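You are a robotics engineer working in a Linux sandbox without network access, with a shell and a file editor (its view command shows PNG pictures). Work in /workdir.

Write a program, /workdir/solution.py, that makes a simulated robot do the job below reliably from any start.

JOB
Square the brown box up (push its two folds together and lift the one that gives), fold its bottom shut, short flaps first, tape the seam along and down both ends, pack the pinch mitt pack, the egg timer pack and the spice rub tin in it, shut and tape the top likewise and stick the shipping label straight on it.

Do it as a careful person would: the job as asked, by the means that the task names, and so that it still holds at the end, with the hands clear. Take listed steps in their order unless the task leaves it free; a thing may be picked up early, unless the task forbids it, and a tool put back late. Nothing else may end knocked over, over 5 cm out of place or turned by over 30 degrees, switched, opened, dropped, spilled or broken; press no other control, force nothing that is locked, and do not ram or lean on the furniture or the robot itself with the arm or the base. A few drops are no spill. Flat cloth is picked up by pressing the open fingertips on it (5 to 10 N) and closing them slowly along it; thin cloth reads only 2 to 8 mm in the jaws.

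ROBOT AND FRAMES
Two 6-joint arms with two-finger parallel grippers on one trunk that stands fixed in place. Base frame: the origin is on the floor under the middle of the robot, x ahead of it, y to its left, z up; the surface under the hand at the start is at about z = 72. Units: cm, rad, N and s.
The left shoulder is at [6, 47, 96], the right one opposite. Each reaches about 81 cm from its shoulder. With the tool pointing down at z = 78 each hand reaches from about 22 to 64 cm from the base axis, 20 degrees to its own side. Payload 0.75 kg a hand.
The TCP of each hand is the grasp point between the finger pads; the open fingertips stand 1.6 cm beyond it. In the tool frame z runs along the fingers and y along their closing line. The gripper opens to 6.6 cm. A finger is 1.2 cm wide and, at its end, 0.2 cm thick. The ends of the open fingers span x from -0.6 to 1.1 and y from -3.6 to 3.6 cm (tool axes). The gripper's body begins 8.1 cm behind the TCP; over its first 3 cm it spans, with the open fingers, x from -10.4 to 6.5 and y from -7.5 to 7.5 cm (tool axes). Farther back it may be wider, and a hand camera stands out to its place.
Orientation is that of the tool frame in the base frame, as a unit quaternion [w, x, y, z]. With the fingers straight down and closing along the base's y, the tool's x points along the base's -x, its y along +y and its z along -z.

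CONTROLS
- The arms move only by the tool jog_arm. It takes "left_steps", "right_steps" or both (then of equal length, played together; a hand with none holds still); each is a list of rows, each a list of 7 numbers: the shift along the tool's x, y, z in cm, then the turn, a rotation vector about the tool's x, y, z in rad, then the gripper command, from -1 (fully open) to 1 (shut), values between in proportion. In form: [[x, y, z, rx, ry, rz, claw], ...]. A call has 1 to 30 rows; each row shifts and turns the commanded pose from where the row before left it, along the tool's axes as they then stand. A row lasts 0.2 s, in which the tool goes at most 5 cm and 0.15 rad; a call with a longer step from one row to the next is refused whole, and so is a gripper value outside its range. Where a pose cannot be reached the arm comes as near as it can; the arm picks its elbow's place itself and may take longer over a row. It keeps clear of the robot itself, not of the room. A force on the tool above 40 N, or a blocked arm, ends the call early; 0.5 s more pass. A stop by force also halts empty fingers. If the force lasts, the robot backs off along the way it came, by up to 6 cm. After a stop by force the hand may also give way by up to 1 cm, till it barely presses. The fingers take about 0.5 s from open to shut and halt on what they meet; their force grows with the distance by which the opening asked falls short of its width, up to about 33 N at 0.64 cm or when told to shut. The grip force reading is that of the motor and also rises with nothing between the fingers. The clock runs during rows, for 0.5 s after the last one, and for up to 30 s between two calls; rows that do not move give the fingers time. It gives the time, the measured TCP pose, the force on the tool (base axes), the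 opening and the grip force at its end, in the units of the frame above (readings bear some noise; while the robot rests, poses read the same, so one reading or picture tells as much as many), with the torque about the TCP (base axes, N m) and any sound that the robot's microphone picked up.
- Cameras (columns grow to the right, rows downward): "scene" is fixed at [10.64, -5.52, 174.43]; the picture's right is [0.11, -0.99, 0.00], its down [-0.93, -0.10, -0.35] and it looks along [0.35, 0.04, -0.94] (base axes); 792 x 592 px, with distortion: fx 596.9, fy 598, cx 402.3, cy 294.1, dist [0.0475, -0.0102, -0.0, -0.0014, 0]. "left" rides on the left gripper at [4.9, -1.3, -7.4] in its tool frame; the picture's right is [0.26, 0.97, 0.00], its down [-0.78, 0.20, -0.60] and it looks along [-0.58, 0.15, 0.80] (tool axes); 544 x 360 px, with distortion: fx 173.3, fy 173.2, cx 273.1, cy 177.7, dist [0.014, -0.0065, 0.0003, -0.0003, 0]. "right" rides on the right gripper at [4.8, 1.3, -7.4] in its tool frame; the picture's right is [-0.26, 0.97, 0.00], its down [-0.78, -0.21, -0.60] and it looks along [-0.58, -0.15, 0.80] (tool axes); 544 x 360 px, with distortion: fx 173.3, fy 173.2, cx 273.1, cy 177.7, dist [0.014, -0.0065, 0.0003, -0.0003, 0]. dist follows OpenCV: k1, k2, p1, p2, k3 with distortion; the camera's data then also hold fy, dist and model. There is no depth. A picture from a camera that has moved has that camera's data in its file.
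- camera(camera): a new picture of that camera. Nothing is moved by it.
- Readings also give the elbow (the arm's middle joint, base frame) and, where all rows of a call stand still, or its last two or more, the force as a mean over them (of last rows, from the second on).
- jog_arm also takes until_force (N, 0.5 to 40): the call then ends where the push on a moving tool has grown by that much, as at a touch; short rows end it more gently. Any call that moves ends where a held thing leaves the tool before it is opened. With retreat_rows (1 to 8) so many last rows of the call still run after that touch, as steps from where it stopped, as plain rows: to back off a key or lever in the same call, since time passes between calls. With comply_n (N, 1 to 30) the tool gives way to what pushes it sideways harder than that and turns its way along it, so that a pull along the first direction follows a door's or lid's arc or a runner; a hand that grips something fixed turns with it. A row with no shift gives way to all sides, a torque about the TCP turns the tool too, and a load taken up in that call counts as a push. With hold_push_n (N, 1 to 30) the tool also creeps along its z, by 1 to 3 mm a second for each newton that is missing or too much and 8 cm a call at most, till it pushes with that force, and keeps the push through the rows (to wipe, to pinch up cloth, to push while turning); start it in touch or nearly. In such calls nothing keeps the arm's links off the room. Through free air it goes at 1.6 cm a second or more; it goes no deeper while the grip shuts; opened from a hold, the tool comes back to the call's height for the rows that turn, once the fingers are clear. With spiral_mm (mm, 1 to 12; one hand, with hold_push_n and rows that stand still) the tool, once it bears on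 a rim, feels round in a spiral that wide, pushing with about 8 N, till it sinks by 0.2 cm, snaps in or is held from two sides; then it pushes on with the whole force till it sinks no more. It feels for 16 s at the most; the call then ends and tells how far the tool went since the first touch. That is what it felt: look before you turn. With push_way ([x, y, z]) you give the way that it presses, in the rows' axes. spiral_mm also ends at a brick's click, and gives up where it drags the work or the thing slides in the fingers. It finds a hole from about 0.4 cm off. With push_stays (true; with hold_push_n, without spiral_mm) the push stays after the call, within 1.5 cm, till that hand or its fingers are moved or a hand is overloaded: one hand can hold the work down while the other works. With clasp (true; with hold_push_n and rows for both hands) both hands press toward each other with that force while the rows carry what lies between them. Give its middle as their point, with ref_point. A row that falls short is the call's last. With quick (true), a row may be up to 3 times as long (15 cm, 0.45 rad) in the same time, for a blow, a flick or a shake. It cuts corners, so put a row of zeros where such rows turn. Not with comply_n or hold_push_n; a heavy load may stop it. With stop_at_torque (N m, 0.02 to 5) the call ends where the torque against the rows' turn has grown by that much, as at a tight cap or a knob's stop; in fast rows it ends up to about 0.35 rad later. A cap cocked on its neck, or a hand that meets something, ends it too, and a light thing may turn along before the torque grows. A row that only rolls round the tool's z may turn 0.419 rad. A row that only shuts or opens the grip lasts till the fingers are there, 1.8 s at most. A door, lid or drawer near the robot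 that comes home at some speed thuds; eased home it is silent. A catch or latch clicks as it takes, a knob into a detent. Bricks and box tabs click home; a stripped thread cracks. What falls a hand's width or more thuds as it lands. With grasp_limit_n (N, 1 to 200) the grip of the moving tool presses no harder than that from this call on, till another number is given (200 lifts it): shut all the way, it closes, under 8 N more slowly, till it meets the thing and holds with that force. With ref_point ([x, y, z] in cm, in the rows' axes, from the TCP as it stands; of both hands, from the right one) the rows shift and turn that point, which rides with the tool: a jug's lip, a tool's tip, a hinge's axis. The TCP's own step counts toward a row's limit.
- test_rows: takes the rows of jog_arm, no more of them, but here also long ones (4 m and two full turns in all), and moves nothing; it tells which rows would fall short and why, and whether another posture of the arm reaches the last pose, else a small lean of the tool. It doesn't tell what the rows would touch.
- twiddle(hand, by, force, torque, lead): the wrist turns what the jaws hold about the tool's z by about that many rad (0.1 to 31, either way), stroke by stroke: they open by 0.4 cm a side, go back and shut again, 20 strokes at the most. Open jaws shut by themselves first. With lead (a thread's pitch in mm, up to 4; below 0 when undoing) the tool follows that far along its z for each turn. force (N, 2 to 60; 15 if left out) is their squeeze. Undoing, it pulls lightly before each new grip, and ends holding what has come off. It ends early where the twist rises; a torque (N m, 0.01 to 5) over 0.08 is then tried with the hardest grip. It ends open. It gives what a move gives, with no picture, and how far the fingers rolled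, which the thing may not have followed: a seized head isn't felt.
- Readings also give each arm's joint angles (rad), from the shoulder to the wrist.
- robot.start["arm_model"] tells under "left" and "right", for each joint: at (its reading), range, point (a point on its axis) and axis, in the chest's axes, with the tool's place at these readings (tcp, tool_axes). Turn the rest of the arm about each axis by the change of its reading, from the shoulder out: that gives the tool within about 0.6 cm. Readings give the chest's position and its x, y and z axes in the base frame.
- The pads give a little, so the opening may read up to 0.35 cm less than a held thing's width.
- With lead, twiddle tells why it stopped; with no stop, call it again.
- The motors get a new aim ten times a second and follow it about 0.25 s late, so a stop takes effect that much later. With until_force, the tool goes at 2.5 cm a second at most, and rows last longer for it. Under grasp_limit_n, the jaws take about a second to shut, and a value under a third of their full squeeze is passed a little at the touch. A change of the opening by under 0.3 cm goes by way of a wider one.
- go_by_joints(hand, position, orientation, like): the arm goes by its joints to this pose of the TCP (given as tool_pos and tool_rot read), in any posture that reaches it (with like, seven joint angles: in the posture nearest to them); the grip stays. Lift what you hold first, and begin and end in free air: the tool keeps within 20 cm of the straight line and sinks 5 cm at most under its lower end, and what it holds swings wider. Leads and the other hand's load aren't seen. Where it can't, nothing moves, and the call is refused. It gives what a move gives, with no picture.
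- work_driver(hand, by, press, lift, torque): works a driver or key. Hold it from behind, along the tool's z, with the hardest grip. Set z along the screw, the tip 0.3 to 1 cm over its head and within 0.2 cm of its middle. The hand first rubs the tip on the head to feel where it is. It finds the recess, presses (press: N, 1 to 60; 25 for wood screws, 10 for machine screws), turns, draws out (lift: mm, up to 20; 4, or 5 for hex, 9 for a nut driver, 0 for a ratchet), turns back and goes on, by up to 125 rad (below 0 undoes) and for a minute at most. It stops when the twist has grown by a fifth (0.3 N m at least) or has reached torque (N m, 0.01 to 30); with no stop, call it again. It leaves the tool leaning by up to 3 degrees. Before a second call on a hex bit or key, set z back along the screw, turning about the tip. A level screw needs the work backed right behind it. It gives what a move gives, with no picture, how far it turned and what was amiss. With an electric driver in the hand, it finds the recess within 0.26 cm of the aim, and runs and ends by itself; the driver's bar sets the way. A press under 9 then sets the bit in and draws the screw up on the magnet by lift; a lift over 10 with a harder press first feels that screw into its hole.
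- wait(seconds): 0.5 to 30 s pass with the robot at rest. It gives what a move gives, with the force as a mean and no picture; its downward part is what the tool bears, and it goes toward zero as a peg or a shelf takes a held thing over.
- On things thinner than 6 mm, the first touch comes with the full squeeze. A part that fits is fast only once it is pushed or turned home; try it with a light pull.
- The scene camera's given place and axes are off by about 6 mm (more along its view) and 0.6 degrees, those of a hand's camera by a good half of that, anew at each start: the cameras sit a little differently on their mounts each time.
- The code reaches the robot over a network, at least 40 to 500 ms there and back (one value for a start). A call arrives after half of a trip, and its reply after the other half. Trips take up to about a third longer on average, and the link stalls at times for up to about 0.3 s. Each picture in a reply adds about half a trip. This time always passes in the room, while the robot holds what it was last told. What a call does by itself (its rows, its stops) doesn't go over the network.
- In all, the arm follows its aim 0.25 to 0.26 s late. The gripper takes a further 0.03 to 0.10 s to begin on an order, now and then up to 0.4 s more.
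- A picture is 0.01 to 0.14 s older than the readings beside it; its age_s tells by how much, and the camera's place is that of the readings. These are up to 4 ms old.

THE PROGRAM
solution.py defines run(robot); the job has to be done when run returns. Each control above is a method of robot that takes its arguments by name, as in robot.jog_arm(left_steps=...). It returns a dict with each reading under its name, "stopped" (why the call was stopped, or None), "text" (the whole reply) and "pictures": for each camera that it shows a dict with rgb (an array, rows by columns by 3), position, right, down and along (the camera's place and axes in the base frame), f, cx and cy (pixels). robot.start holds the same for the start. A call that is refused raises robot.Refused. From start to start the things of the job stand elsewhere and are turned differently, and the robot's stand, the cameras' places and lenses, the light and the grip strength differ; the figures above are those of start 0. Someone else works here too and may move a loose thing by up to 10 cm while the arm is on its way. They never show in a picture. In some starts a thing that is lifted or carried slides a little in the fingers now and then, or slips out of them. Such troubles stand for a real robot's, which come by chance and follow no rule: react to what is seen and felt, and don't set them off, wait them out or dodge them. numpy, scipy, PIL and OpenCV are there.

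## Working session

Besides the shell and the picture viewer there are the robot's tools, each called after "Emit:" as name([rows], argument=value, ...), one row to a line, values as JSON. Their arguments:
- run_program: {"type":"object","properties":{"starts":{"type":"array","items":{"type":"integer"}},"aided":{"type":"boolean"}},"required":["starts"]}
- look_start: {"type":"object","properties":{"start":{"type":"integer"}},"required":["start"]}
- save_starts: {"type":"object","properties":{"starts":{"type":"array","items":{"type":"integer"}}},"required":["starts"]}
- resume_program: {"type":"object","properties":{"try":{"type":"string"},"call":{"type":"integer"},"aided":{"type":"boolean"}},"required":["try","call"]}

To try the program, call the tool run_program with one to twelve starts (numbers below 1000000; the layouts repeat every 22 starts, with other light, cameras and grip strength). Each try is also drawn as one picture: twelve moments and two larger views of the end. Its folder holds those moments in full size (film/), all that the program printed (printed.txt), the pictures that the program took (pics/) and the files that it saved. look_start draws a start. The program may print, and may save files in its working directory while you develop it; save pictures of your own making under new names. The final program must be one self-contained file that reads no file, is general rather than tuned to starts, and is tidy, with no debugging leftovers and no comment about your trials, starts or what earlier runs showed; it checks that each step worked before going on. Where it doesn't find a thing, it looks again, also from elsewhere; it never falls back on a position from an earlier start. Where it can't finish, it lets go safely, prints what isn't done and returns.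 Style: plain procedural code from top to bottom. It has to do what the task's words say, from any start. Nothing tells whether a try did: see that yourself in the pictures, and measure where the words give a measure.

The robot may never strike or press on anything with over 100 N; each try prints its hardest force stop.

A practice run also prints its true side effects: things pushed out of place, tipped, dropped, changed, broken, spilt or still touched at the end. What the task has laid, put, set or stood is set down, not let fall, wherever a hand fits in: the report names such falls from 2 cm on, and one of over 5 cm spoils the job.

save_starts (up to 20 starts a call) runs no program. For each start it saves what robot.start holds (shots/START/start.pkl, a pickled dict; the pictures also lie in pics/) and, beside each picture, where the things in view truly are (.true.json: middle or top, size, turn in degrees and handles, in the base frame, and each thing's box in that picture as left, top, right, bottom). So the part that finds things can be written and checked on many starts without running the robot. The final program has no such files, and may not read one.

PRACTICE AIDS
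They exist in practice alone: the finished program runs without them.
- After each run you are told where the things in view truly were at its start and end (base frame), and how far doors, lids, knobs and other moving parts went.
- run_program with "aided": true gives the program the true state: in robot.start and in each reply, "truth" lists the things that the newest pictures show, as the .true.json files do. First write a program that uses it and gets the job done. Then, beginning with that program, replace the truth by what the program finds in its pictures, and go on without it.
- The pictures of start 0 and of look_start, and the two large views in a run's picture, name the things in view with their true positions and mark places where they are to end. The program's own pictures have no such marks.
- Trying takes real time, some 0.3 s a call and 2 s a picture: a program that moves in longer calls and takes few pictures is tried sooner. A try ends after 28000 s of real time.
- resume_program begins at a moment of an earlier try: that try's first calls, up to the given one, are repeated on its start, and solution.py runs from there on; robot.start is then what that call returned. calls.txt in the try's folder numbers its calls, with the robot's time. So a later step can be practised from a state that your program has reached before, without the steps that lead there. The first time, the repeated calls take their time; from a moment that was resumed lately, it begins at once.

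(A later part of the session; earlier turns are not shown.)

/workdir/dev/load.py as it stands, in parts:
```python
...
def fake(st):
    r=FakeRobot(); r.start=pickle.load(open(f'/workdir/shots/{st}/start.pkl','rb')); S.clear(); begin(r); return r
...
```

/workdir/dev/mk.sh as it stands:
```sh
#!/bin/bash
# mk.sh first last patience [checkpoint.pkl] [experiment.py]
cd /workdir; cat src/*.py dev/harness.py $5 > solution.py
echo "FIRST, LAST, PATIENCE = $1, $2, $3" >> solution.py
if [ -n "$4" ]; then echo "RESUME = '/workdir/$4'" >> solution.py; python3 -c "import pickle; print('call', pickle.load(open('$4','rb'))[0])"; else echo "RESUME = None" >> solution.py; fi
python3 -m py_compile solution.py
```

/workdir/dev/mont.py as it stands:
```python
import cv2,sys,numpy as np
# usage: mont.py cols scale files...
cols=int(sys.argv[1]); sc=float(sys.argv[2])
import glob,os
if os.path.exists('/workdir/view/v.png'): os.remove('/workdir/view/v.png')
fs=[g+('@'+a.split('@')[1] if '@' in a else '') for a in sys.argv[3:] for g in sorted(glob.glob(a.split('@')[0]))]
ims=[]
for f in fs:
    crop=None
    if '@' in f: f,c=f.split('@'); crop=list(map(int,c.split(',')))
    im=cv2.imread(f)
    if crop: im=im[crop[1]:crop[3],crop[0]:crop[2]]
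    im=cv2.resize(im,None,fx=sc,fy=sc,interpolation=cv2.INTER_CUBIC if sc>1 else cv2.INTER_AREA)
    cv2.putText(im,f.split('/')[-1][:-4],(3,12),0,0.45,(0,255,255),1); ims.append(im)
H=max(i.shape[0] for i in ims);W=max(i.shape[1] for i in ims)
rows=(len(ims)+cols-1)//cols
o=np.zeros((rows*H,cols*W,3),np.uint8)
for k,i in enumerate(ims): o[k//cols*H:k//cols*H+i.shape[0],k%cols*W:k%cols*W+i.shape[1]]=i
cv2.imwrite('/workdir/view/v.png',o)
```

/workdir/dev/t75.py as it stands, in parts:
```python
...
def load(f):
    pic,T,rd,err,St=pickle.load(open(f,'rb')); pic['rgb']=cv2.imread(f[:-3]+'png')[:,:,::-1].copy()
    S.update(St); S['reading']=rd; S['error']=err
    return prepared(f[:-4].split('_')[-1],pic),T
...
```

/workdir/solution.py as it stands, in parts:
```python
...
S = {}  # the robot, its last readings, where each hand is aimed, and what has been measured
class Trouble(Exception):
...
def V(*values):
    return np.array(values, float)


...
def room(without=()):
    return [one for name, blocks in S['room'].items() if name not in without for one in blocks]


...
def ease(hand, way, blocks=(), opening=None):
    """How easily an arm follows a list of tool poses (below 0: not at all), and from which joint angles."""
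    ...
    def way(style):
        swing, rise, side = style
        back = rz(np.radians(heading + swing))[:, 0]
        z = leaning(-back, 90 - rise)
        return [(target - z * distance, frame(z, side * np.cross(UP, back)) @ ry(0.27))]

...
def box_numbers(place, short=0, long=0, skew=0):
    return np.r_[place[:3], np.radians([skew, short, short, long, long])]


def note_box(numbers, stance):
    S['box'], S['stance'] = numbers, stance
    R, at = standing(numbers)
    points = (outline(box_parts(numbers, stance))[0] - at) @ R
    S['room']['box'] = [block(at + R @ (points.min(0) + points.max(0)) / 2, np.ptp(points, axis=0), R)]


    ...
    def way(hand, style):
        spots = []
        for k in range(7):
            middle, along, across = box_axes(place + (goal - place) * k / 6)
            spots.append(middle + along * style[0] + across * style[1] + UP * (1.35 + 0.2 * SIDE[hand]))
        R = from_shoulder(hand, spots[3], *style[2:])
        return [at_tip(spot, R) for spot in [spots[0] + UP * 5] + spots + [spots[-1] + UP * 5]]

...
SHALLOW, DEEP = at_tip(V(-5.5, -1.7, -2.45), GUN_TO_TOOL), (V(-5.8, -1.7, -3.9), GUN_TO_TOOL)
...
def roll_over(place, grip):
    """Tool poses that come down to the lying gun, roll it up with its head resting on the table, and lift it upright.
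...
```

```bash
cd /workdir; cp solution.py dev/final_100.py; cat > dev/t100.py <<'E'
import sys; sys.path.insert(0,'/workdir/dev')
exec(open('/workdir/dev/load.py').read())
fake(0)
S['room']={k:v for k,v in S['room'].items() if k in ('table','bench')}
note_box(box_numbers(V(41,-14,0.03),90,50),'upright')
got={}
def choose(hand,way,opts,*rest):
    got['r']=[(round(max(-1,ease(hand,way(o),room(rest[0]),rest[1])[0]),1)) for o in (-72,-60,-48,-36,-24,-12,0,12,24,36,48)]
    return 0,None
for x,y in ((39.7,-46.3),(45,-48),(37,-60),(50,-45),(34,-48)):
    for h in (-60,-45,-30,-22,0,30,45,60):
        roll_over(V(x,y,np.radians(h)),SHALLOW); print(x,y,h,*got['r'])
E
python3 dev/t100.py; dev/mk.sh 0 6 2
```

```text
39.7 -46.3 -60 -1 -1 -1 -1 -1 -1 -1 -1 -1.0 0.3 0.4
39.7 -46.3 -45 -1 -1 -1 -1 -1 -1 -1 -0.8 0.6 0.6 0.5
39.7 -46.3 -30 -1 -1 -1 -1 -1 -1 -0.3 0.7 0.7 0.3 -1
39.7 -46.3 -22 -1 -1 -1 -1 -1 -0.7 0.8 0.8 0.5 -1 -1
39.7 -46.3 0 -1 -1 -1 0.1 0.9 0.9 0.6 -1 -1 -1 -1
39.7 -46.3 30 0.6 1.0 1.0 1.0 0.4 -1 -1 -1 -1 -1 -1
39.7 -46.3 45 1.0 1.0 1.0 0.3 -1 -1 -1 -1 -1 -1 -1
39.7 -46.3 60 1.0 0.9 0.2 -1 -1 -1 -1 -1 -1 -1 -1
45 -48 -60 -1 -1 -1 -1 -1 -1 -0.6 0.3 0.5 0.6 0.6
45 -48 -45 -1 -1 -1 -1 -1 -0.6 0.4 0.8 0.8 0.8 0.4
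45 -48 -30 -1 -1 -1 -1 -0.3 0.8 1.0 1.0 0.9 0.1 -1
45 -48 -22 -1 -1 -1 -0.5 0.5 1.0 1.0 1.0 0.4 -1 -1
45 -48 0 -0.5 0.0 1.0 1.0 1.0 1.0 0.5 -1 -1 -1 -1
45 -48 30 1.0 1.0 1.0 1.0 0.2 -1 -1 -1 -1 -1 -1
45 -48 45 1.0 1.0 0.8 0.1 -1 -1 -1 -1 -1 -1 -1
45 -48 60 1.0 0.6 -1 -1 -1 -1 -1 -1 -1 -1 -1
37 -60 -60 -1 -1 -1 -1 -1 -1 -1 -0.3 0.3 0.6 0.0
37 -60 -45 -1 -1 -1 -1 -1 -0.7 -0.3 0.3 0.5 -1 -1
37 -60 -30 -1 -1 -1 -0.8 -0.5 0.3 0.9 0.3 -1 -1 -1
37 -60 -22 -1 -1 -0.7 -0.4 0.3 0.9 0.5 -1 -1 -1 -1
37 -60 0 0.0 0.3 0.9 0.9 0.7 0.0 -1 -1 -1 -1 -1
37 -60 30 1.0 1.0 0.5 -1 -1 -1 -1 -1 -1 -1 -1
37 -60 45 1.0 0.4 -1 -1 -1 -1 -1 -1 -1 -1 -1
37 -60 60 0.4 -1 -1 -1 -1 -1 -1 -1 -1 -1 -1
50 -45 -60 0.0 -1 -1 -1 -1 0.4 0.4 0.5 0.6 0.7 0.7
50 -45 -45 -1 -1 -1 -1 0.6 0.7 0.8 0.9 0.9 1.0 0.7
50 -45 -30 -1 -1 0.3 0.9 1.0 1.0 1.0 1.0 1.0 0.4 -1
50 -45 -22 -1 -1 1.0 1.0 1.0 1.0 1.0 1.0 0.7 -1 -1
50 -45 0 1.0 1.0 1.0 1.0 1.0 1.0 0.8 -1 -1 -1 -1
50 -45 30 1.0 1.0 1.0 0.9 0.4 -1 -1 -1 -1 -1 -1
50 -45 45 1.0 1.0 0.6 0.1 -1 -1 -1 -1 -1 -1 -1
50 -45 60 0.7 0.2 -1 -1 -1 -1 -1 -1 -1 -1 -1
34 -48 -60 -1 -1 -1 -1 -1 -1 -1 -1 -1 -0.9 -0.2
34 -48 -45 -1 -1 -1 -1 -1 -1 -1 -1 -0.8 0.0 0.3
34 -48 -30 -1 -1 -1 -1 -1 -1 -1 -0.3 0.4 0.1 -1
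34 -48 -22 -1 -1 -1 -1 -1 -1 -0.6 0.4 0.3 -1 -1
34 -48 0 -1 -1 -1 -1 -0.2 0.6 0.4 -1 -1 -1 -1
34 -48 30 -0.4 0.7 0.7 0.7 0.2 -1 -1 -1 -1 -1 -1
34 -48 45 0.8 0.8 0.8 0.1 -1 -1 -1 -1 -1 -1 -1
34 -48 60 0.8 0.7 0.1 -1 -1 -1 -1 -1 -1 -1 -1
```

Emit:
run_program(starts=[338,350,349], aided=true)

```text
start 338: the program ran to its end; ended at 226 s after 112 calls; force stops 2, the hardest at 49 N; side effects: none; picture: runs/101_start338/film.png
truly, at the start (base frame, cm): brown box middle [43.7, -8.9, 72.2], turned -87.0 degrees; pinch mitt pack middle [44.3, 13.6, 74.4], turned 19.0 degrees; brown box inside top [39.2, -9.1, 80.3], turned -87.0 degrees; egg timer pack middle [40.7, 21.9, 74.2], turned 23.0 degrees; spice rub tin middle [37.2, 30.3, 74.4], turned 23.0 degrees; shipping label middle [67.0, 22.5, 79.5], turned -112.0 degrees; prize tray middle [40.7, 21.9, 72.4], turned 23.0 degrees; brown box front bottom flap middle [34.6, -9.4, 72.2], turned to 0.0 degrees (shut 90.0, open 0.0); brown box left bottom flap middle [34.7, -5.3, 72.8], turned to 0.0 degrees (shut 90.0, open 0.0); brown box back bottom flap middle [35.4, -25.3, 73.1], turned to 0.0 degrees (shut 90.0, open 0.0); brown box left wall middle [43.5, -4.9, 72.8], turned to 2.0 degrees (shut 90.0, open 0.0); brown box back wall middle [44.5, -24.9, 73.1], turned to 178.0 degrees (shut 90.0, open 0.0); brown box right bottom flap middle [36.0, -29.3, 72.5], turned to -0.0 degrees (shut 90.0, open 0.0); brown box left top flap middle [52.2, -4.4, 72.8], turned to 0.0 degrees (shut 90.0, open 0.0); brown box right wall middle [44.8, -28.9, 72.5], turned to 2.0 degrees (shut 90.0, open 0.0); brown box front top flap middle [52.8, -8.4, 72.2], turned to 0.0 degrees (shut 90.0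, open 0.0)
truly, at the end (base frame, cm): brown box middle [42.1, -11.2, 72.2], turned -94.0 degrees; pinch mitt pack middle [44.3, 13.6, 74.4], turned 19.0 degrees; brown box inside top [37.6, -11.0, 80.3], turned -94.0 degrees; egg timer pack middle [40.7, 21.9, 74.2], turned 23.0 degrees; spice rub tin middle [37.2, 30.3, 74.4], turned 23.0 degrees; shipping label middle [67.0, 22.5, 79.5], turned -112.0 degrees; brown box right bottom flap middle [32.1, -30.7, 72.5], turned to -0.0 degrees (shut 90.0, open 0.0); brown box back bottom flap middle [32.0, -26.6, 73.1], turned to 0.0 degrees (shut 90.0, open 0.0); brown box right wall middle [40.8, -31.2, 72.5], turned to 2.0 degrees (shut 90.0, open 0.0); brown box back wall middle [41.1, -27.2, 73.1], turned to 178.0 degrees (shut 90.0, open 0.0); red tape gun middle [42.8, -46.3, 74.9], turned -18.0 degrees; prize tray middle [40.7, 21.9, 72.4], turned 23.0 degrees; brown box right top flap middle [49.6, -31.7, 72.5], turned to 0.1 degrees (shut 90.0, open 0.0); brown box back top flap middle [50.2, -27.8, 73.1], turned to 0.0 degrees (shut 90.0, open 0.0); brown box front bottom flap middle [33.0, -10.7, 72.2], turned to 0.0 degrees (shut 90.0, open 0.0); brown box left bottom flap middle [33.6, -6.7, 72.8], turned to 0.0 degrees (shut 90.0, open 0.0)
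truly, parts that move: brown box front bottom flap turns from 90 (shut) to 0 (open) degrees: 0 at the start, 0 to 0 on the way, 0 at the end; brown box left bottom flap turns from 90 (shut) to 0 (open) degrees: 0 at the start, 0 to 0 on the way, 0 at the end; brown box back bottom flap turns from 90 (shut) to 0 (open) degrees: 0 at the start, 0 to 0 on the way, 0 at the end; brown box left wall turns from 90 (shut) to 0 (open) degrees: 2 at the start, 2 to 2 on the way, 2 at the end; brown box back wall turns from 90 (shut) to 0 (open) degrees: 178 at the start, 178 to 178 on the way, 178 at the end; brown box right bottom flap turns from 90 (shut) to 0 (open) degrees: -0 at the start, -0 to -0 on the way, -0 at the end; brown box left top flap turns from 90 (shut) to 0 (open) degrees: 0 at the start, 0 to 0 on the way, 0 at the end; brown box right wall turns from 90 (shut) to 0 (open) degrees: 2 at the start, 2 to 2 on the way, 2 at the end
Trouble: a move was stopped: stopped in row 7 (right hand): the force on the tool passed its limit at 40 N (the readings are from after the stop); the commanded pose is now the measured one
Trouble: a move was stopped: stopped in row 7 (right hand): the force on the tool passed its limit at 49 N (the readings are from after the stop); the commanded pose is now the measured one

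start 350: the program ran to its end; ended at 181 s after 83 calls; force stops 0; side effects: none; picture: runs/101_start350/film.png
truly, at the start (base frame, cm): brown box middle [28.3, -30.8, 72.2], turned -68.0 degrees; pinch mitt pack middle [36.7, 0.6, 74.4], turned 11.0 degrees; brown box inside top [24.1, -32.5, 80.3], turned -68.0 degrees; egg timer pack middle [34.5, 9.3, 74.2], turned 14.0 degrees; spice rub tin middle [32.2, 18.2, 74.4], turned 14.0 degrees; shipping label middle [53.8, 2.1, 79.5], turned -79.0 degrees; prize tray middle [34.5, 9.3, 72.4], turned 14.0 degrees; brown box back top flap middle [42.7, -42.3, 73.1], turned to 0.0 degrees (shut 90.0, open 0.0); brown box front top flap middle [36.8, -27.5, 72.2], turned to 0.0 degrees (shut 90.0, open 0.0); brown box back wall middle [34.2, -45.7, 73.1], turned to 178.0 degrees (shut 90.0, open 0.0); brown box left top flap middle [34.9, -23.9, 72.8], turned to 0.0 degrees (shut 90.0, open 0.0); brown box left wall middle [26.8, -27.1, 72.8], turned to 2.0 degrees (shut 90.0, open 0.0); label feeder middle [56.3, 2.6, 75.7], turned -79.0 degrees; brown box back bottom flap middle [25.7, -49.1, 73.1], turned to 0.0 degrees (shut 90.0, open 0.0); brown box front bottom flap middle [19.8, -34.2, 72.2], turned to 0.0 degrees (shut 90.0, open 0.0); brown box left bottom flap middle [18.7, -30.3, 72.8], turned to 0.0 degrees (shut 90.0, open 0.0)
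truly, at the end (base frame, cm): brown box middle [28.3, -30.8, 72.2], turned -68.0 degrees; pinch mitt pack middle [36.7, 0.6, 74.4], turned 11.0 degrees; brown box inside top [24.1, -32.5, 80.3], turned -68.0 degrees; egg timer pack middle [34.5, 9.3, 74.2], turned 14.0 degrees; spice rub tin middle [32.2, 18.2, 74.4], turned 14.0 degrees; shipping label middle [53.8, 2.1, 79.5], turned -79.0 degrees; brown box left wall middle [26.8, -27.1, 72.8], turned to 2.0 degrees (shut 90.0, open 0.0); brown box back wall middle [34.2, -45.7, 73.1], turned to 178.0 degrees (shut 90.0, open 0.0); brown box left top flap middle [34.9, -23.9, 72.8], turned to 0.0 degrees (shut 90.0, open 0.0); brown box front top flap middle [36.8, -27.5, 72.2], turned to 0.0 degrees (shut 90.0, open 0.0); brown box left bottom flap middle [18.7, -30.3, 72.8], turned to 0.0 degrees (shut 90.0, open 0.0); brown box front bottom flap middle [19.8, -34.2, 72.2], turned to 0.0 degrees (shut 90.0, open 0.0); brown box back top flap middle [42.7, -42.3, 73.1], turned to 0.0 degrees (shut 90.0, open 0.0); brown box back bottom flap middle [25.7, -49.1, 73.1], turned to 0.0 degrees (shut 90.0, open 0.0); prize tray middle [34.5, 9.3, 72.4], turned 14.0 degrees; red tape gun middle [34.4, -64.6, 74.9], turned 7.0 degrees
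truly, parts that move: brown box back top flap turns from 90 (shut) to 0 (open) degrees: 0 at the start, 0 to 0 on the way, 0 at the end; brown box front top flap turns from 90 (shut) to 0 (open) degrees: 0 at the start, 0 to 0 on the way, 0 at the end; brown box back wall turns from 90 (shut) to 0 (open) degrees: 178 at the start, 178 to 178 on the way, 178 at the end; brown box left top flap turns from 90 (shut) to 0 (open) degrees: 0 at the start, 0 to 0 on the way, 0 at the end; brown box left wall turns from 90 (shut) to 0 (open) degrees: 2 at the start, 2 to 2 on the way, 2 at the end; brown box back bottom flap turns from 90 (shut) to 0 (open) degrees: 0 at the start, 0 to 0 on the way, 0 at the end; brown box front bottom flap turns from 90 (shut) to 0 (open) degrees: 0 at the start, 0 to 0 on the way, 0 at the end; brown box left bottom flap turns from 90 (shut) to 0 (open) degrees: 0 at the start, 0 to 0 on the way, 0 at the end
Trouble: the flat box has been moved
Trouble: the flat box has been moved

start 349: the program ran to its end; ended at 631 s after 272 calls; force stops 0; side effects: none; picture: runs/101_start349/film.png
truly, at the start (base frame, cm): brown box middle [41.3, -13.5, 72.2], turned -90.0 degrees; pinch mitt pack middle [43.0, 14.6, 74.4], turned 8.0 degrees; brown box inside top [36.8, -13.5, 80.3], turned -90.0 degrees; egg timer pack middle [41.2, 23.4, 74.2], turned 11.0 degrees; spice rub tin middle [39.4, 32.4, 74.4], turned 11.0 degrees; shipping label middle [64.7, 16.0, 79.5], turned -90.0 degrees; brown box left wall middle [41.3, -9.5, 72.8], turned to 2.0 degrees (shut 90.0, open 0.0); brown box left bottom flap middle [32.6, -9.5, 72.8], turned to 0.0 degrees (shut 90.0, open 0.0); brown box left top flap middle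 [50.0, -9.5, 72.8], turned to 0.0 degrees (shut 90.0, open 0.0); brown box front bottom flap middle [32.2, -13.5, 72.2], turned to 0.0 degrees (shut 90.0, open 0.0); brown box front top flap middle [50.4, -13.5, 72.2], turned to 0.0 degrees (shut 90.0, open 0.0); prize tray middle [41.2, 23.4, 72.4], turned 11.0 degrees; brown box back wall middle [41.3, -29.5, 73.1], turned to 178.0 degrees (shut 90.0, open 0.0); brown box back bottom flap middle [32.2, -29.5, 73.1], turned to 0.0 degrees (shut 90.0, open 0.0); brown box back top flap middle [50.4, -29.5, 73.1], turned to 0.0 degrees (shut 90.0, open 0.0); box leaflet middle [75.3, -16.0, 85.3], turned -90.0 degrees
truly, at the end (base frame, cm): brown box middle [40.3, -22.9, 85.1], turned 2.0 degrees; pinch mitt pack middle [43.0, 14.6, 74.4], turned 8.0 degrees; brown box inside top [40.0, -14.7, 89.6], turned 2.0 degrees; egg timer pack middle [41.2, 23.4, 74.2], turned 11.0 degrees; spice rub tin middle [39.4, 32.4, 74.4], turned 11.0 degrees; shipping label middle [64.7, 16.0, 79.5], turned -90.0 degrees; brown box front bottom flap middle [40.1, -18.8, 90.2], turned to 90.2 degrees (shut 90.0, open 0.0); brown box left bottom flap middle [31.9, -15.0, 89.8], turned to 90.0 degrees (shut 90.0, open 0.0); brown box left wall middle [27.8, -15.2, 85.1], turned to 89.8 degrees (shut 90.0, open 0.0); brown box back bottom flap middle [39.8, -10.6, 90.2], turned to 90.3 degrees (shut 90.0, open 0.0); brown box right bottom flap middle [48.1, -14.4, 89.8], turned to 90.0 degrees (shut 90.0, open 0.0); brown box front top flap middle [40.3, -22.8, 76.0], turned to 1.4 degrees (shut 90.0, open 0.0); brown box left top flap middle [27.8, -15.2, 76.4], turned to 0.0 degrees (shut 90.0, open 0.0); brown box back wall middle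 [39.7, -6.5, 85.1], turned to 90.2 degrees (shut 90.0, open 0.0); brown box right wall middle [52.2, -14.2, 85.1], turned to 89.8 degrees (shut 90.0, open 0.0); prize tray middle [41.2, 23.4, 72.4], turned 11.0 degrees
truly, parts that move: brown box left wall turns from 90 (shut) to 0 (open) degrees: 2 at the start, 2 to 135 on the way, 89.8 at the end; brown box left bottom flap turns from 90 (shut) to 0 (open) degrees: 0 at the start, 0 to 136.4 on the way, 90 at the end; brown box left top flap turns from 90 (shut) to 0 (open) degrees: 0 at the start, 0 to 0 on the way, 0 at the end; brown box front bottom flap turns from 90 (shut) to 0 (open) degrees: 0 at the start, -0.1 to 90.3 on the way, 90.2 at the end; brown box front top flap turns from 90 (shut) to 0 (open) degrees: 0 at the start, -0.2 to 5.3 on the way, 1.4 at the end; brown box back wall turns from 90 (shut) to 0 (open) degrees: 178 at the start, 45 to 178 on the way, 90.2 at the end; brown box back bottom flap turns from 90 (shut) to 0 (open) degrees: 0 at the start, -8.2 to 90.3 on the way, 90.3 at the end; brown box back top flap turns from 90 (shut) to 0 (open) degrees: 0 at the start, -0.2 to 2.8 on the way, 1.2 at the end
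The box is packed, taped and labelled.
```

```bash
cd /workdir; sed -n '/^=== 2/,$p' runs/101_start338/log.txt | cut -c1-230 | head -50; echo ------; sed -n '/^=== 2/,$p' runs/101_start350/log.txt | cut -c1-200 | head -30; echo -----; sed -n '/stretch seam/,$p' runs/101_start349/log.txt | cut -c1-200 | head -40; sed -n 225,262p runs/101_start349/calls.txt | awk '{printf "%s:%s:%s ", $1,$2,substr($4,1,3)}'
```

```text
=== 2 square the box up go 0 call 45 t72 cpu 5
   saw [51] flat [ 43.71  -8.72 -87.09]  ERR False [448.     0.97] 
   berth [ 42.   -11.    -1.68] -96.00000000000001 0.9662802228073153 0.635151985627857
   choose left (np.float64(1.0), (-9, 0, 22, 0, 0))
   choose right (np.float64(0.99), (14, 4, 12, 0, 0))
     unmoved flat box 0.77 0.77 [0. 0. 0.]
   sunk {'left': np.float64(0.6460296269749364), 'right': np.float64(0.0)}
   sunk {'left': np.float64(0.6765650674677488), 'right': np.float64(0.0)}
dragged [62] l tip [43.13 -2.2  72.53] lag [1.49 0.34 0.87] [-1. -1.  1.] F [-7. 13. 10.] gap 0.03
dragged [62] r tip [ 45.31 -25.49  74.22] lag [1.3  0.28 1.4 ] [ 1. -3. -0.] F [10.  6.  6.] gap 0.01
   saw [69] flat [ 42.16 -11.11 -94.07]  ERR False [433.     0.94] 
   anchor (np.float64(-8.444073331770213), (22, 0, 150, 0), np.float64(86.55592666822979))
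   choose right (np.float64(0.97), (13, -1, -3))
     unmoved flat box 0.74 0.74 [0. 0. 0.]
   call 78 ['stopped in row 7 (right hand): the force on the tool passed its limit at 40 N (the readings are from after the stop); the commanded pose is now the measured one']
TROUBLE 78 Trouble a move was stopped: stopped in row 7 (right hand): the force on the tool passed its limit at 40 N (the readings are from after the stop); the commanded pose is now the measured one [('open_box', 1531), ('square_
=== 2 square the box up go 1 call 84 t158 cpu 9
   saw [90] box [ 42.02 -11.02 -94.22] [86. -0. -0. -3.  0.] ERR [ 0.42  8.18 -0.4 ] [0.17 0.19 0.28 0.15 0.72 0.9 ] bbf:0 btf:0 bw:178 fbf:0 ftf:0 lbf:0 ltf:0 lw:2 rbf:-0 rtf:0 rw:2
   saw [97] flat [ 42.16 -11.11 -93.98]  ERR False [453.     0.97] 
   anchor (np.float64(-8.444073331770241), (22, 0, 150, 0), np.float64(86.55592666822976))
   choose right (np.float64(0.97), (13, -1, -3))
     unmoved flat box 0.74 0.74 [0. 0. 0.]
   call 106 ['stopped in row 7 (right hand): the force on the tool passed its limit at 49 N (the readings are from after the stop); the commanded pose is now the measured one']
TROUBLE 106 Trouble a move was stopped: stopped in row 7 (right hand): the force on the tool passed its limit at 49 N (the readings are from after the stop); the commanded pose is now the measured one [('open_box', 1531), ('square
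=== 2 square the box up go 2 call 112 t226 cpu 12
Traceback (most recent call last):
  File "solution.py", line 2627, in run
    _run(robot); checkpoint(str(LAST + 1))
    ~~~~^^^^^^^
  File "solution.py", line 2519, in run
    if succeeds(step):
       ~~~~~~~~^^^^^^
  File "solution.py", line 2474, in succeeds
    action()
    ~~~~~~^^
  File "solution.py", line 2613, in f
    if H.get('troubles', 0) + S['goes'] > PATIENCE: raise KeyboardInterrupt('out of patience')
                                                    ^^^^^^^^^^^^^^^^^^^^^^^^^^^^^^^^^^^^^^^^^^
KeyboardInterrupt: out of patience

END call 112 t226 cpu 12
------
=== 2 square the box up go 0 call 51 t104 cpu 7
   saw [57] flat [ 27.93 -30.68 -69.07]  ERR [-0.37  0.12 -1.07] [465.     0.85] 
   berth [ 34.   -21.    -1.57] -90.0 0.5342559400800794 -1.0617184260680521
   choose right (np.float64(0.68), (6, 9, 12, -25, 0))
     unmoved flat box 0.27 0.43 [1.2 1.2 0. ]
TROUBLE 61 Trouble the flat box has been moved [('open_box', 1527), ('drag_flat', 1327), ('check_unmoved', 1041)]
=== 2 square the box up go 1 call 67 t142 cpu 9
   saw [73] flat [ 27.94 -30.68 -69.08]  ERR [-0.36  0.12 -1.08] [485.     0.86] 
   berth [ 34.   -21.    -1.57] -90.0 0.5343326808894825 -1.0623234223644467
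   choose right (np.float64(0.68), (6, 9, 12, -25, 0))
     unmoved flat box 0.26 0.42 [1.2 1.2 0. ]
TROUBLE 77 Trouble the flat box has been moved [('open_box', 1527), ('drag_flat', 1327), ('check_unmoved', 1041)]
=== 2 square the box up go 2 call 83 t181 cpu 11
Traceback (most recent call last):
  File "solution.py", line 2627, in run
    _run(robot); checkpoint(str(LAST + 1))
    ~~~~^^^^^^^
  File "solution.py", line 2519, in run
    if succeeds(step):
       ~~~~~~~~^^^^^^
  File "solution.py", line 2474, in succeeds
    action()
    ~~~~~~^^
  File "solution.py", line 2613, in f
    if H.get('troubles', 0) + S['goes'] > PATIENCE: raise KeyboardInterrupt('out of patience')
                                                    ^^^^^^^^^^^^^^^^^^^^^^^^^^^^^^^^^^^^^^^^^^
KeyboardInterrupt: out of patience

END call 83 t181 cpu 11
-----
     stretch seam
[14.  -0.3 53. ] [244] roller a 13.96 z -0.60 y 0.20 F [1. 0. 3.] T 0.36 1.3 [ 0.   -0.19]
[14.4 -1.5 55. ] [245] roller a 14.26 z -1.78 y 0.17 F [1. 0. 4.] T 0.35 1.3 [ 0.   -0.19]
   call 246 ['heard: rip']
[13.6 -1.5 55.  -6.2] [246] roller a 12.87 z -1.08 y 0.24 F [-10.  -8.  -3.] T 1.11 1.35 [ 0.   -0.19]
     missing 1.1
   call 247 ['heard: rip']
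[13.6 -5.5 55.  -6.2 -1. ] [247] roller a 12.91 z -5.46 y 0.06 F [-4.  3.  5.] T 0.98 1.35 [ 0.   -0.19]
     stretch near end
   call 248 ['heard: snap']
[13.6 -5.5 34.  -3. ] [248] roller a 13.22 z -5.68 y 0.26 F [ -3.   2. -17.] T 0.78 1.35 [ 0.   -0.19]
[18.  5. 20.] [249] roller a 17.74 z 4.42 y 0.25 F [  2.   2. -12.] T 0.26 1.31 [ 0.   -0.19]
# taped [251] t576 bbf:90 btf:1 bw:90 fbf:90 lbf:90 ltf:0 lw:90 rbf:90 rw:90 | ([40.3, -22.9, 85.1], 2.0, 90)
taped [251] l tip [38.98  0.61 96.  ] lag [-0.02  0.01 -0.08] [-0.  0.  0.] F [ 10. -10.  -3.] gap 3.0
taped [251] r tip [ 17.57  -8.8  116.2 ] lag [ 0.19  0.31 -0.33] [-0. -0.  0.] F [  3.   3. -12.] gap 1.31
   choose right (np.float64(0.94), -12)
   gun down 0.2999999999999858
laid [255] r tip [ 35.95 -51.76  72.27] lag [-0.07  0.49 -0.19] [0. 0. 0.] F [  8.  -2. -13.] gap 1.31
   saw [260] gun [ 43.51 -50.12   0.98]  ERR [ 0.01 -0.32 -0.02] [0.81 1.  ] 
   saw [267] box [ 40.28 -14.96   2.02] [ 0. 91. 83. 85. 86.] ERR [ 0.28 -0.26 -0.32] [0.75 0.66] bbf:90 btf:1 bw:90 fbf:90 ftf:1 lbf:90 ltf:0 lw:90 rbf:90 rw:90
   tape 269 [-0.08 -0.04 -0.  ] 85 82 78 77 76 73 75 | 32 39 50 60 68 75 78 84 87 90 87 86 |
CHECKPOINT 7 272
END call 272 t631 cpu 18
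225:506.9:jog 226:507.0:cam 227:507.3:cam 228:507.5:cam 229:508.9:jog 230:511.5:jog 231:515.4:jog 232:517.5:jog 233:518.5:jog 234:521.4:jog 235:524.1:jog 236:526.8:jog 237:529.0:jog 238:534.1:jog 239:539.4:jog 240:540.5:jog 241:544.5:jog 242:550.0:jog 243:553.9:jog 244:559.2:jog 245:561.1:jog 246:563.4:jog 247:566.0:jog 248:569.9:jog 249:573.8:jog 250:576.0:jog 251:576.2:cam 252:581.3:jog 253:586.0:jog 254:587.9:jog 255:594.2:jog 256:595.7:jog 257:598.4:jog 258:600.4:jog 259:602.1:jog 260:602.3:cam 261:604.3:jog 262:610.2:jog 
```

```bash
cd /workdir; python3 dev/mont.py 2 0.8 runs/101_start350/0059_left.png runs/101_start350/0060_right.png runs/101_start350/0061_scene.png runs/101_start350/0056_right.png; python3 - <<'E'
import glob,re,numpy as np
F=[]
for f in sorted(glob.glob('runs/0[89]*/log.txt')):
    m=re.findall(r'floor \[\s*(\S+)\s+(\S+?)\s*\] \[(.*?)\]',open(f).read())
    if len(m)>1: F.append((float(m[0][0]),float(m[0][1]),float(m[1][0]),float(m[1][1]),np.linalg.norm([float(x) for x in m[0][2].split()]),np.linalg.norm([float(x) for x in m[1][2].split()])))
F=np.array(F); print(len(F)); print(np.percentile(F,[0,5,25,50,75,95,100],axis=0).round(2))
E
```

```text
67
[[-3.700e-01 -2.200e-01 -5.600e-01 -3.600e-01  6.710e+00  8.490e+00]
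 [-3.200e-01 -1.400e-01 -3.800e-01 -2.000e-01  8.080e+00  1.543e+01]
 [-1.800e-01 -2.000e-02 -1.900e-01 -6.000e-02  1.403e+01  1.945e+01]
 [-3.000e-02  9.000e-02 -4.000e-02  8.000e-02  1.715e+01  2.335e+01]
 [ 1.000e-01  1.800e-01  9.000e-02  1.600e-01  2.212e+01  2.782e+01]
 [ 2.300e-01  3.500e-01  2.300e-01  3.400e-01  3.082e+01  3.207e+01]
 [ 4.100e-01  4.700e-01  4.100e-01  4.700e-01  3.234e+01  3.712e+01]]
```

View /workdir/view/v.png

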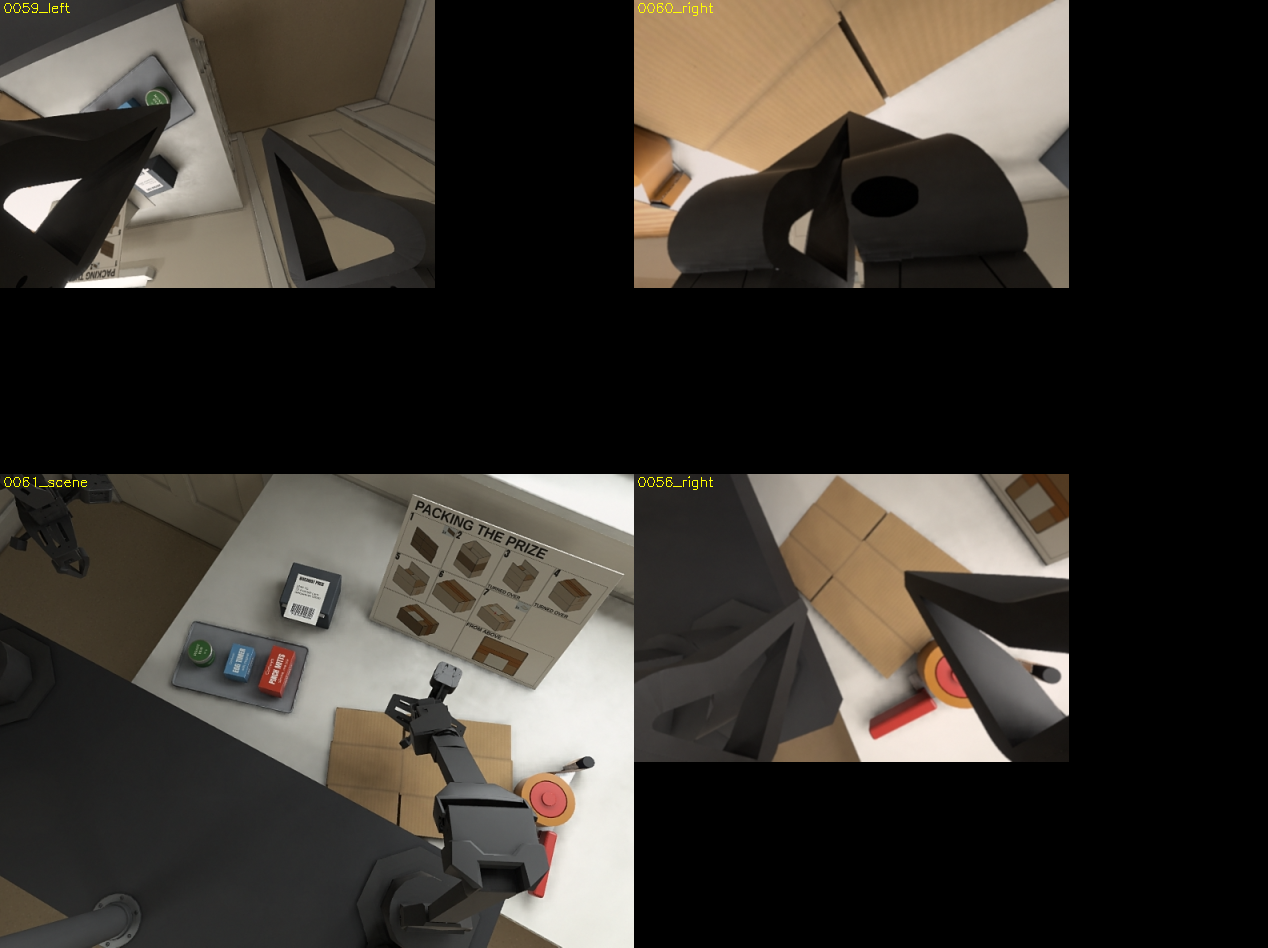

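```bash
cd /workdir; cat src/37_boxsee.py | sed -n 40,77p; grep -n "check_unmoved\|S\['goes'\]" src/*.py | cut -c1-170; python3 - <<'E'
import glob,re,collections
C=collections.Counter(); n=0
for f in sorted(glob.glob('runs/0[89]*/log.txt')):
    for blk in re.split(r'(?m)^=== ',open(f).read())[1:]:
        k=blk.split()[0]
        n+= k in('6','15')
        for m in re.findall(r'TROUBLE \d+ \w+ (.*?) \[\(',blk):
            if f>'runs/085': C[(k,re.sub(r'\d+','N',m)[:90])]+=1
print(n)
for k,v in sorted(C.items()): print(v,k)
E
```

```text
def box_numbers(place, short=0, long=0, skew=0):
    return np.r_[place[:3], np.radians([skew, short, short, long, long])]


def note_box(numbers, stance):
    S['box'], S['stance'] = numbers, stance
    R, at = standing(numbers)
    points = (outline(box_parts(numbers, stance))[0] - at) @ R
    S['room']['box'] = [block(at + R @ (points.min(0) + points.max(0)) / 2, np.ptp(points, axis=0), R)]


def fit_box(cams, numbers, stance, most=24):
    shape = box_shape(stance)
    numbers = search(cams, shape, CARD, numbers, 12, turns(most, 4), 1.2)
    numbers, match = refined(cams, shape, CARD, numbers, (1, 1, 0.1, 0.06, 0.1, 0.1, 0.1, 0.1))
    return match * (0.5 + 0.5 * contrast(cams, shape(numbers), CARD, 1)), numbers, stance


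def find_box(*guesses):
    """Looks at the box with all cameras and notes it. Tells which of the guesses (numbers, stance) is right.

    The first guess is the one expected; another has to fit clearly better.
    """
    note_box(*guesses[0])
    for distance, heading, most in ((27, 105, 24), (33, 130, 48)):
        middle = S['room']['box'][0][0]
        cams = [watch(hand, middle, distance, -heading * SIDE[hand]) for hand in HANDS] + [look('scene')]
        fits = [fit_box(cams, *guess, most) for guess in guesses]
        best = int(np.argmax([fit[0] - 0.05 * (i > 0) for i, fit in enumerate(fits)]))
        told('box', fits[best][1], *[fit[0] for fit in fits])
        if fits[best][0] > 0.5:
            note_box(*fits[best][1:])
            return best
    raise Trouble('the box is not to be seen as it should stand')


def check_box_unmoved():
    check_unmoved('box', box_shape(S['stance']), CARD, S['box'])
src/35_things.py:150:def check_unmoved(what, shape, tone, place, cameras=(*HANDS, 'scene'), least=0.3):
src/37_boxsee.py:77:    check_unmoved('box', box_shape(S['stance']), CARD, S['box'])
src/50_square.py:42:    check_unmoved('flat box', flat_shape, CARD, place)
src/50_square.py:162:        check_unmoved('flat box', flat_shape, CARD, place)
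src/50_square.py:239:            goal = flat_berth(place, 0.55 if S['goes'] else min(0.75, 0.87 - 0.12 * drags_left))
src/50_square.py:246:        square_up(place, angle, 15 + 3 * S['goes'])
src/55_box.py:138:    if S['goes'] and find_box(before, after):
src/55_box.py:283:    if S['goes']:
src/55_box.py:293:    if S['goes']:
src/55_box.py:297:    bring_box(taping_place(RIMS[S['stance']]), 1.2 + S['goes'], 3 + 2 * S['goes'])
src/60_gun.py:60:    if not S['goes'] and np.hypot(*(place - S['gun place'])[:2]) > 4:
src/60_gun.py:65:    check_unmoved('tape gun', gun_shape, RED, place, ['right'], -1)
src/60_gun.py:325:    if S['goes'] and seam_is_taped(top):
src/65_pack.py:47:    if seen is None and not S['goes']:
src/65_pack.py:115:    if S['goes']:
src/65_pack.py:155:    if S['goes']:
src/65_pack.py:158:        if S['goes']:
src/70_label.py:66:    check_unmoved('label feeder', feeder_shape, dim, place, ['left'], -0.1)
src/70_label.py:82:    if S['goes']:
src/90_run.py:72:        for S['goes'] in range(4):
149
2 ('10', 'a move was stopped: stopped in row N (right hand): the held thing left the tool; the comma')
2 ('10', 'the spice rub tin does not show between the fingers')
3 ('11', 'the egg timer pack has been moved')
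1 ('11', 'the egg timer pack is not properly in the right hand')
2 ('11', 'the right hand cannot get at the egg timer pack')
2 ('12', 'a move was stopped: stopped in row N (left hand): the held thing left the tool; the comman')
1 ('13', 'a move was stopped: stopped in row N (right hand): the force on the tool passed its limit ')
1 ('15', 'a move was stopped: stopped in row N (right hand): the force on the tool passed its limit ')
1 ('15', 'no tape came off the roll on the far end')
4 ('15', 'the box slides away from the tape gun')
1 ('15', 'the tape gun does not get round the near edge')
1 ('15', 'the tape gun is not properly in the right hand')
2 ('15', 'the tape has not stuck all the way')
5 ('16', 'the label has been moved')
3 ('2', 'a move was stopped: stopped in row N (left hand): the force on the tool passed its limit a')
4 ('2', 'the box did not open')
7 ('2', 'the right hand has no way to do the next step')
4 ('3', 'the right hand was stopped on its way')
3 ('5', 'a move was stopped: stopped in row N (left hand): the force on the tool passed its limit a')
1 ('6', 'a move was stopped: stopped in row N (right hand): the force on the tool passed its limit ')
1 ('6', 'the tape gun does not get round the near edge')
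2 ('6', 'the tape has not stuck all the way')
```

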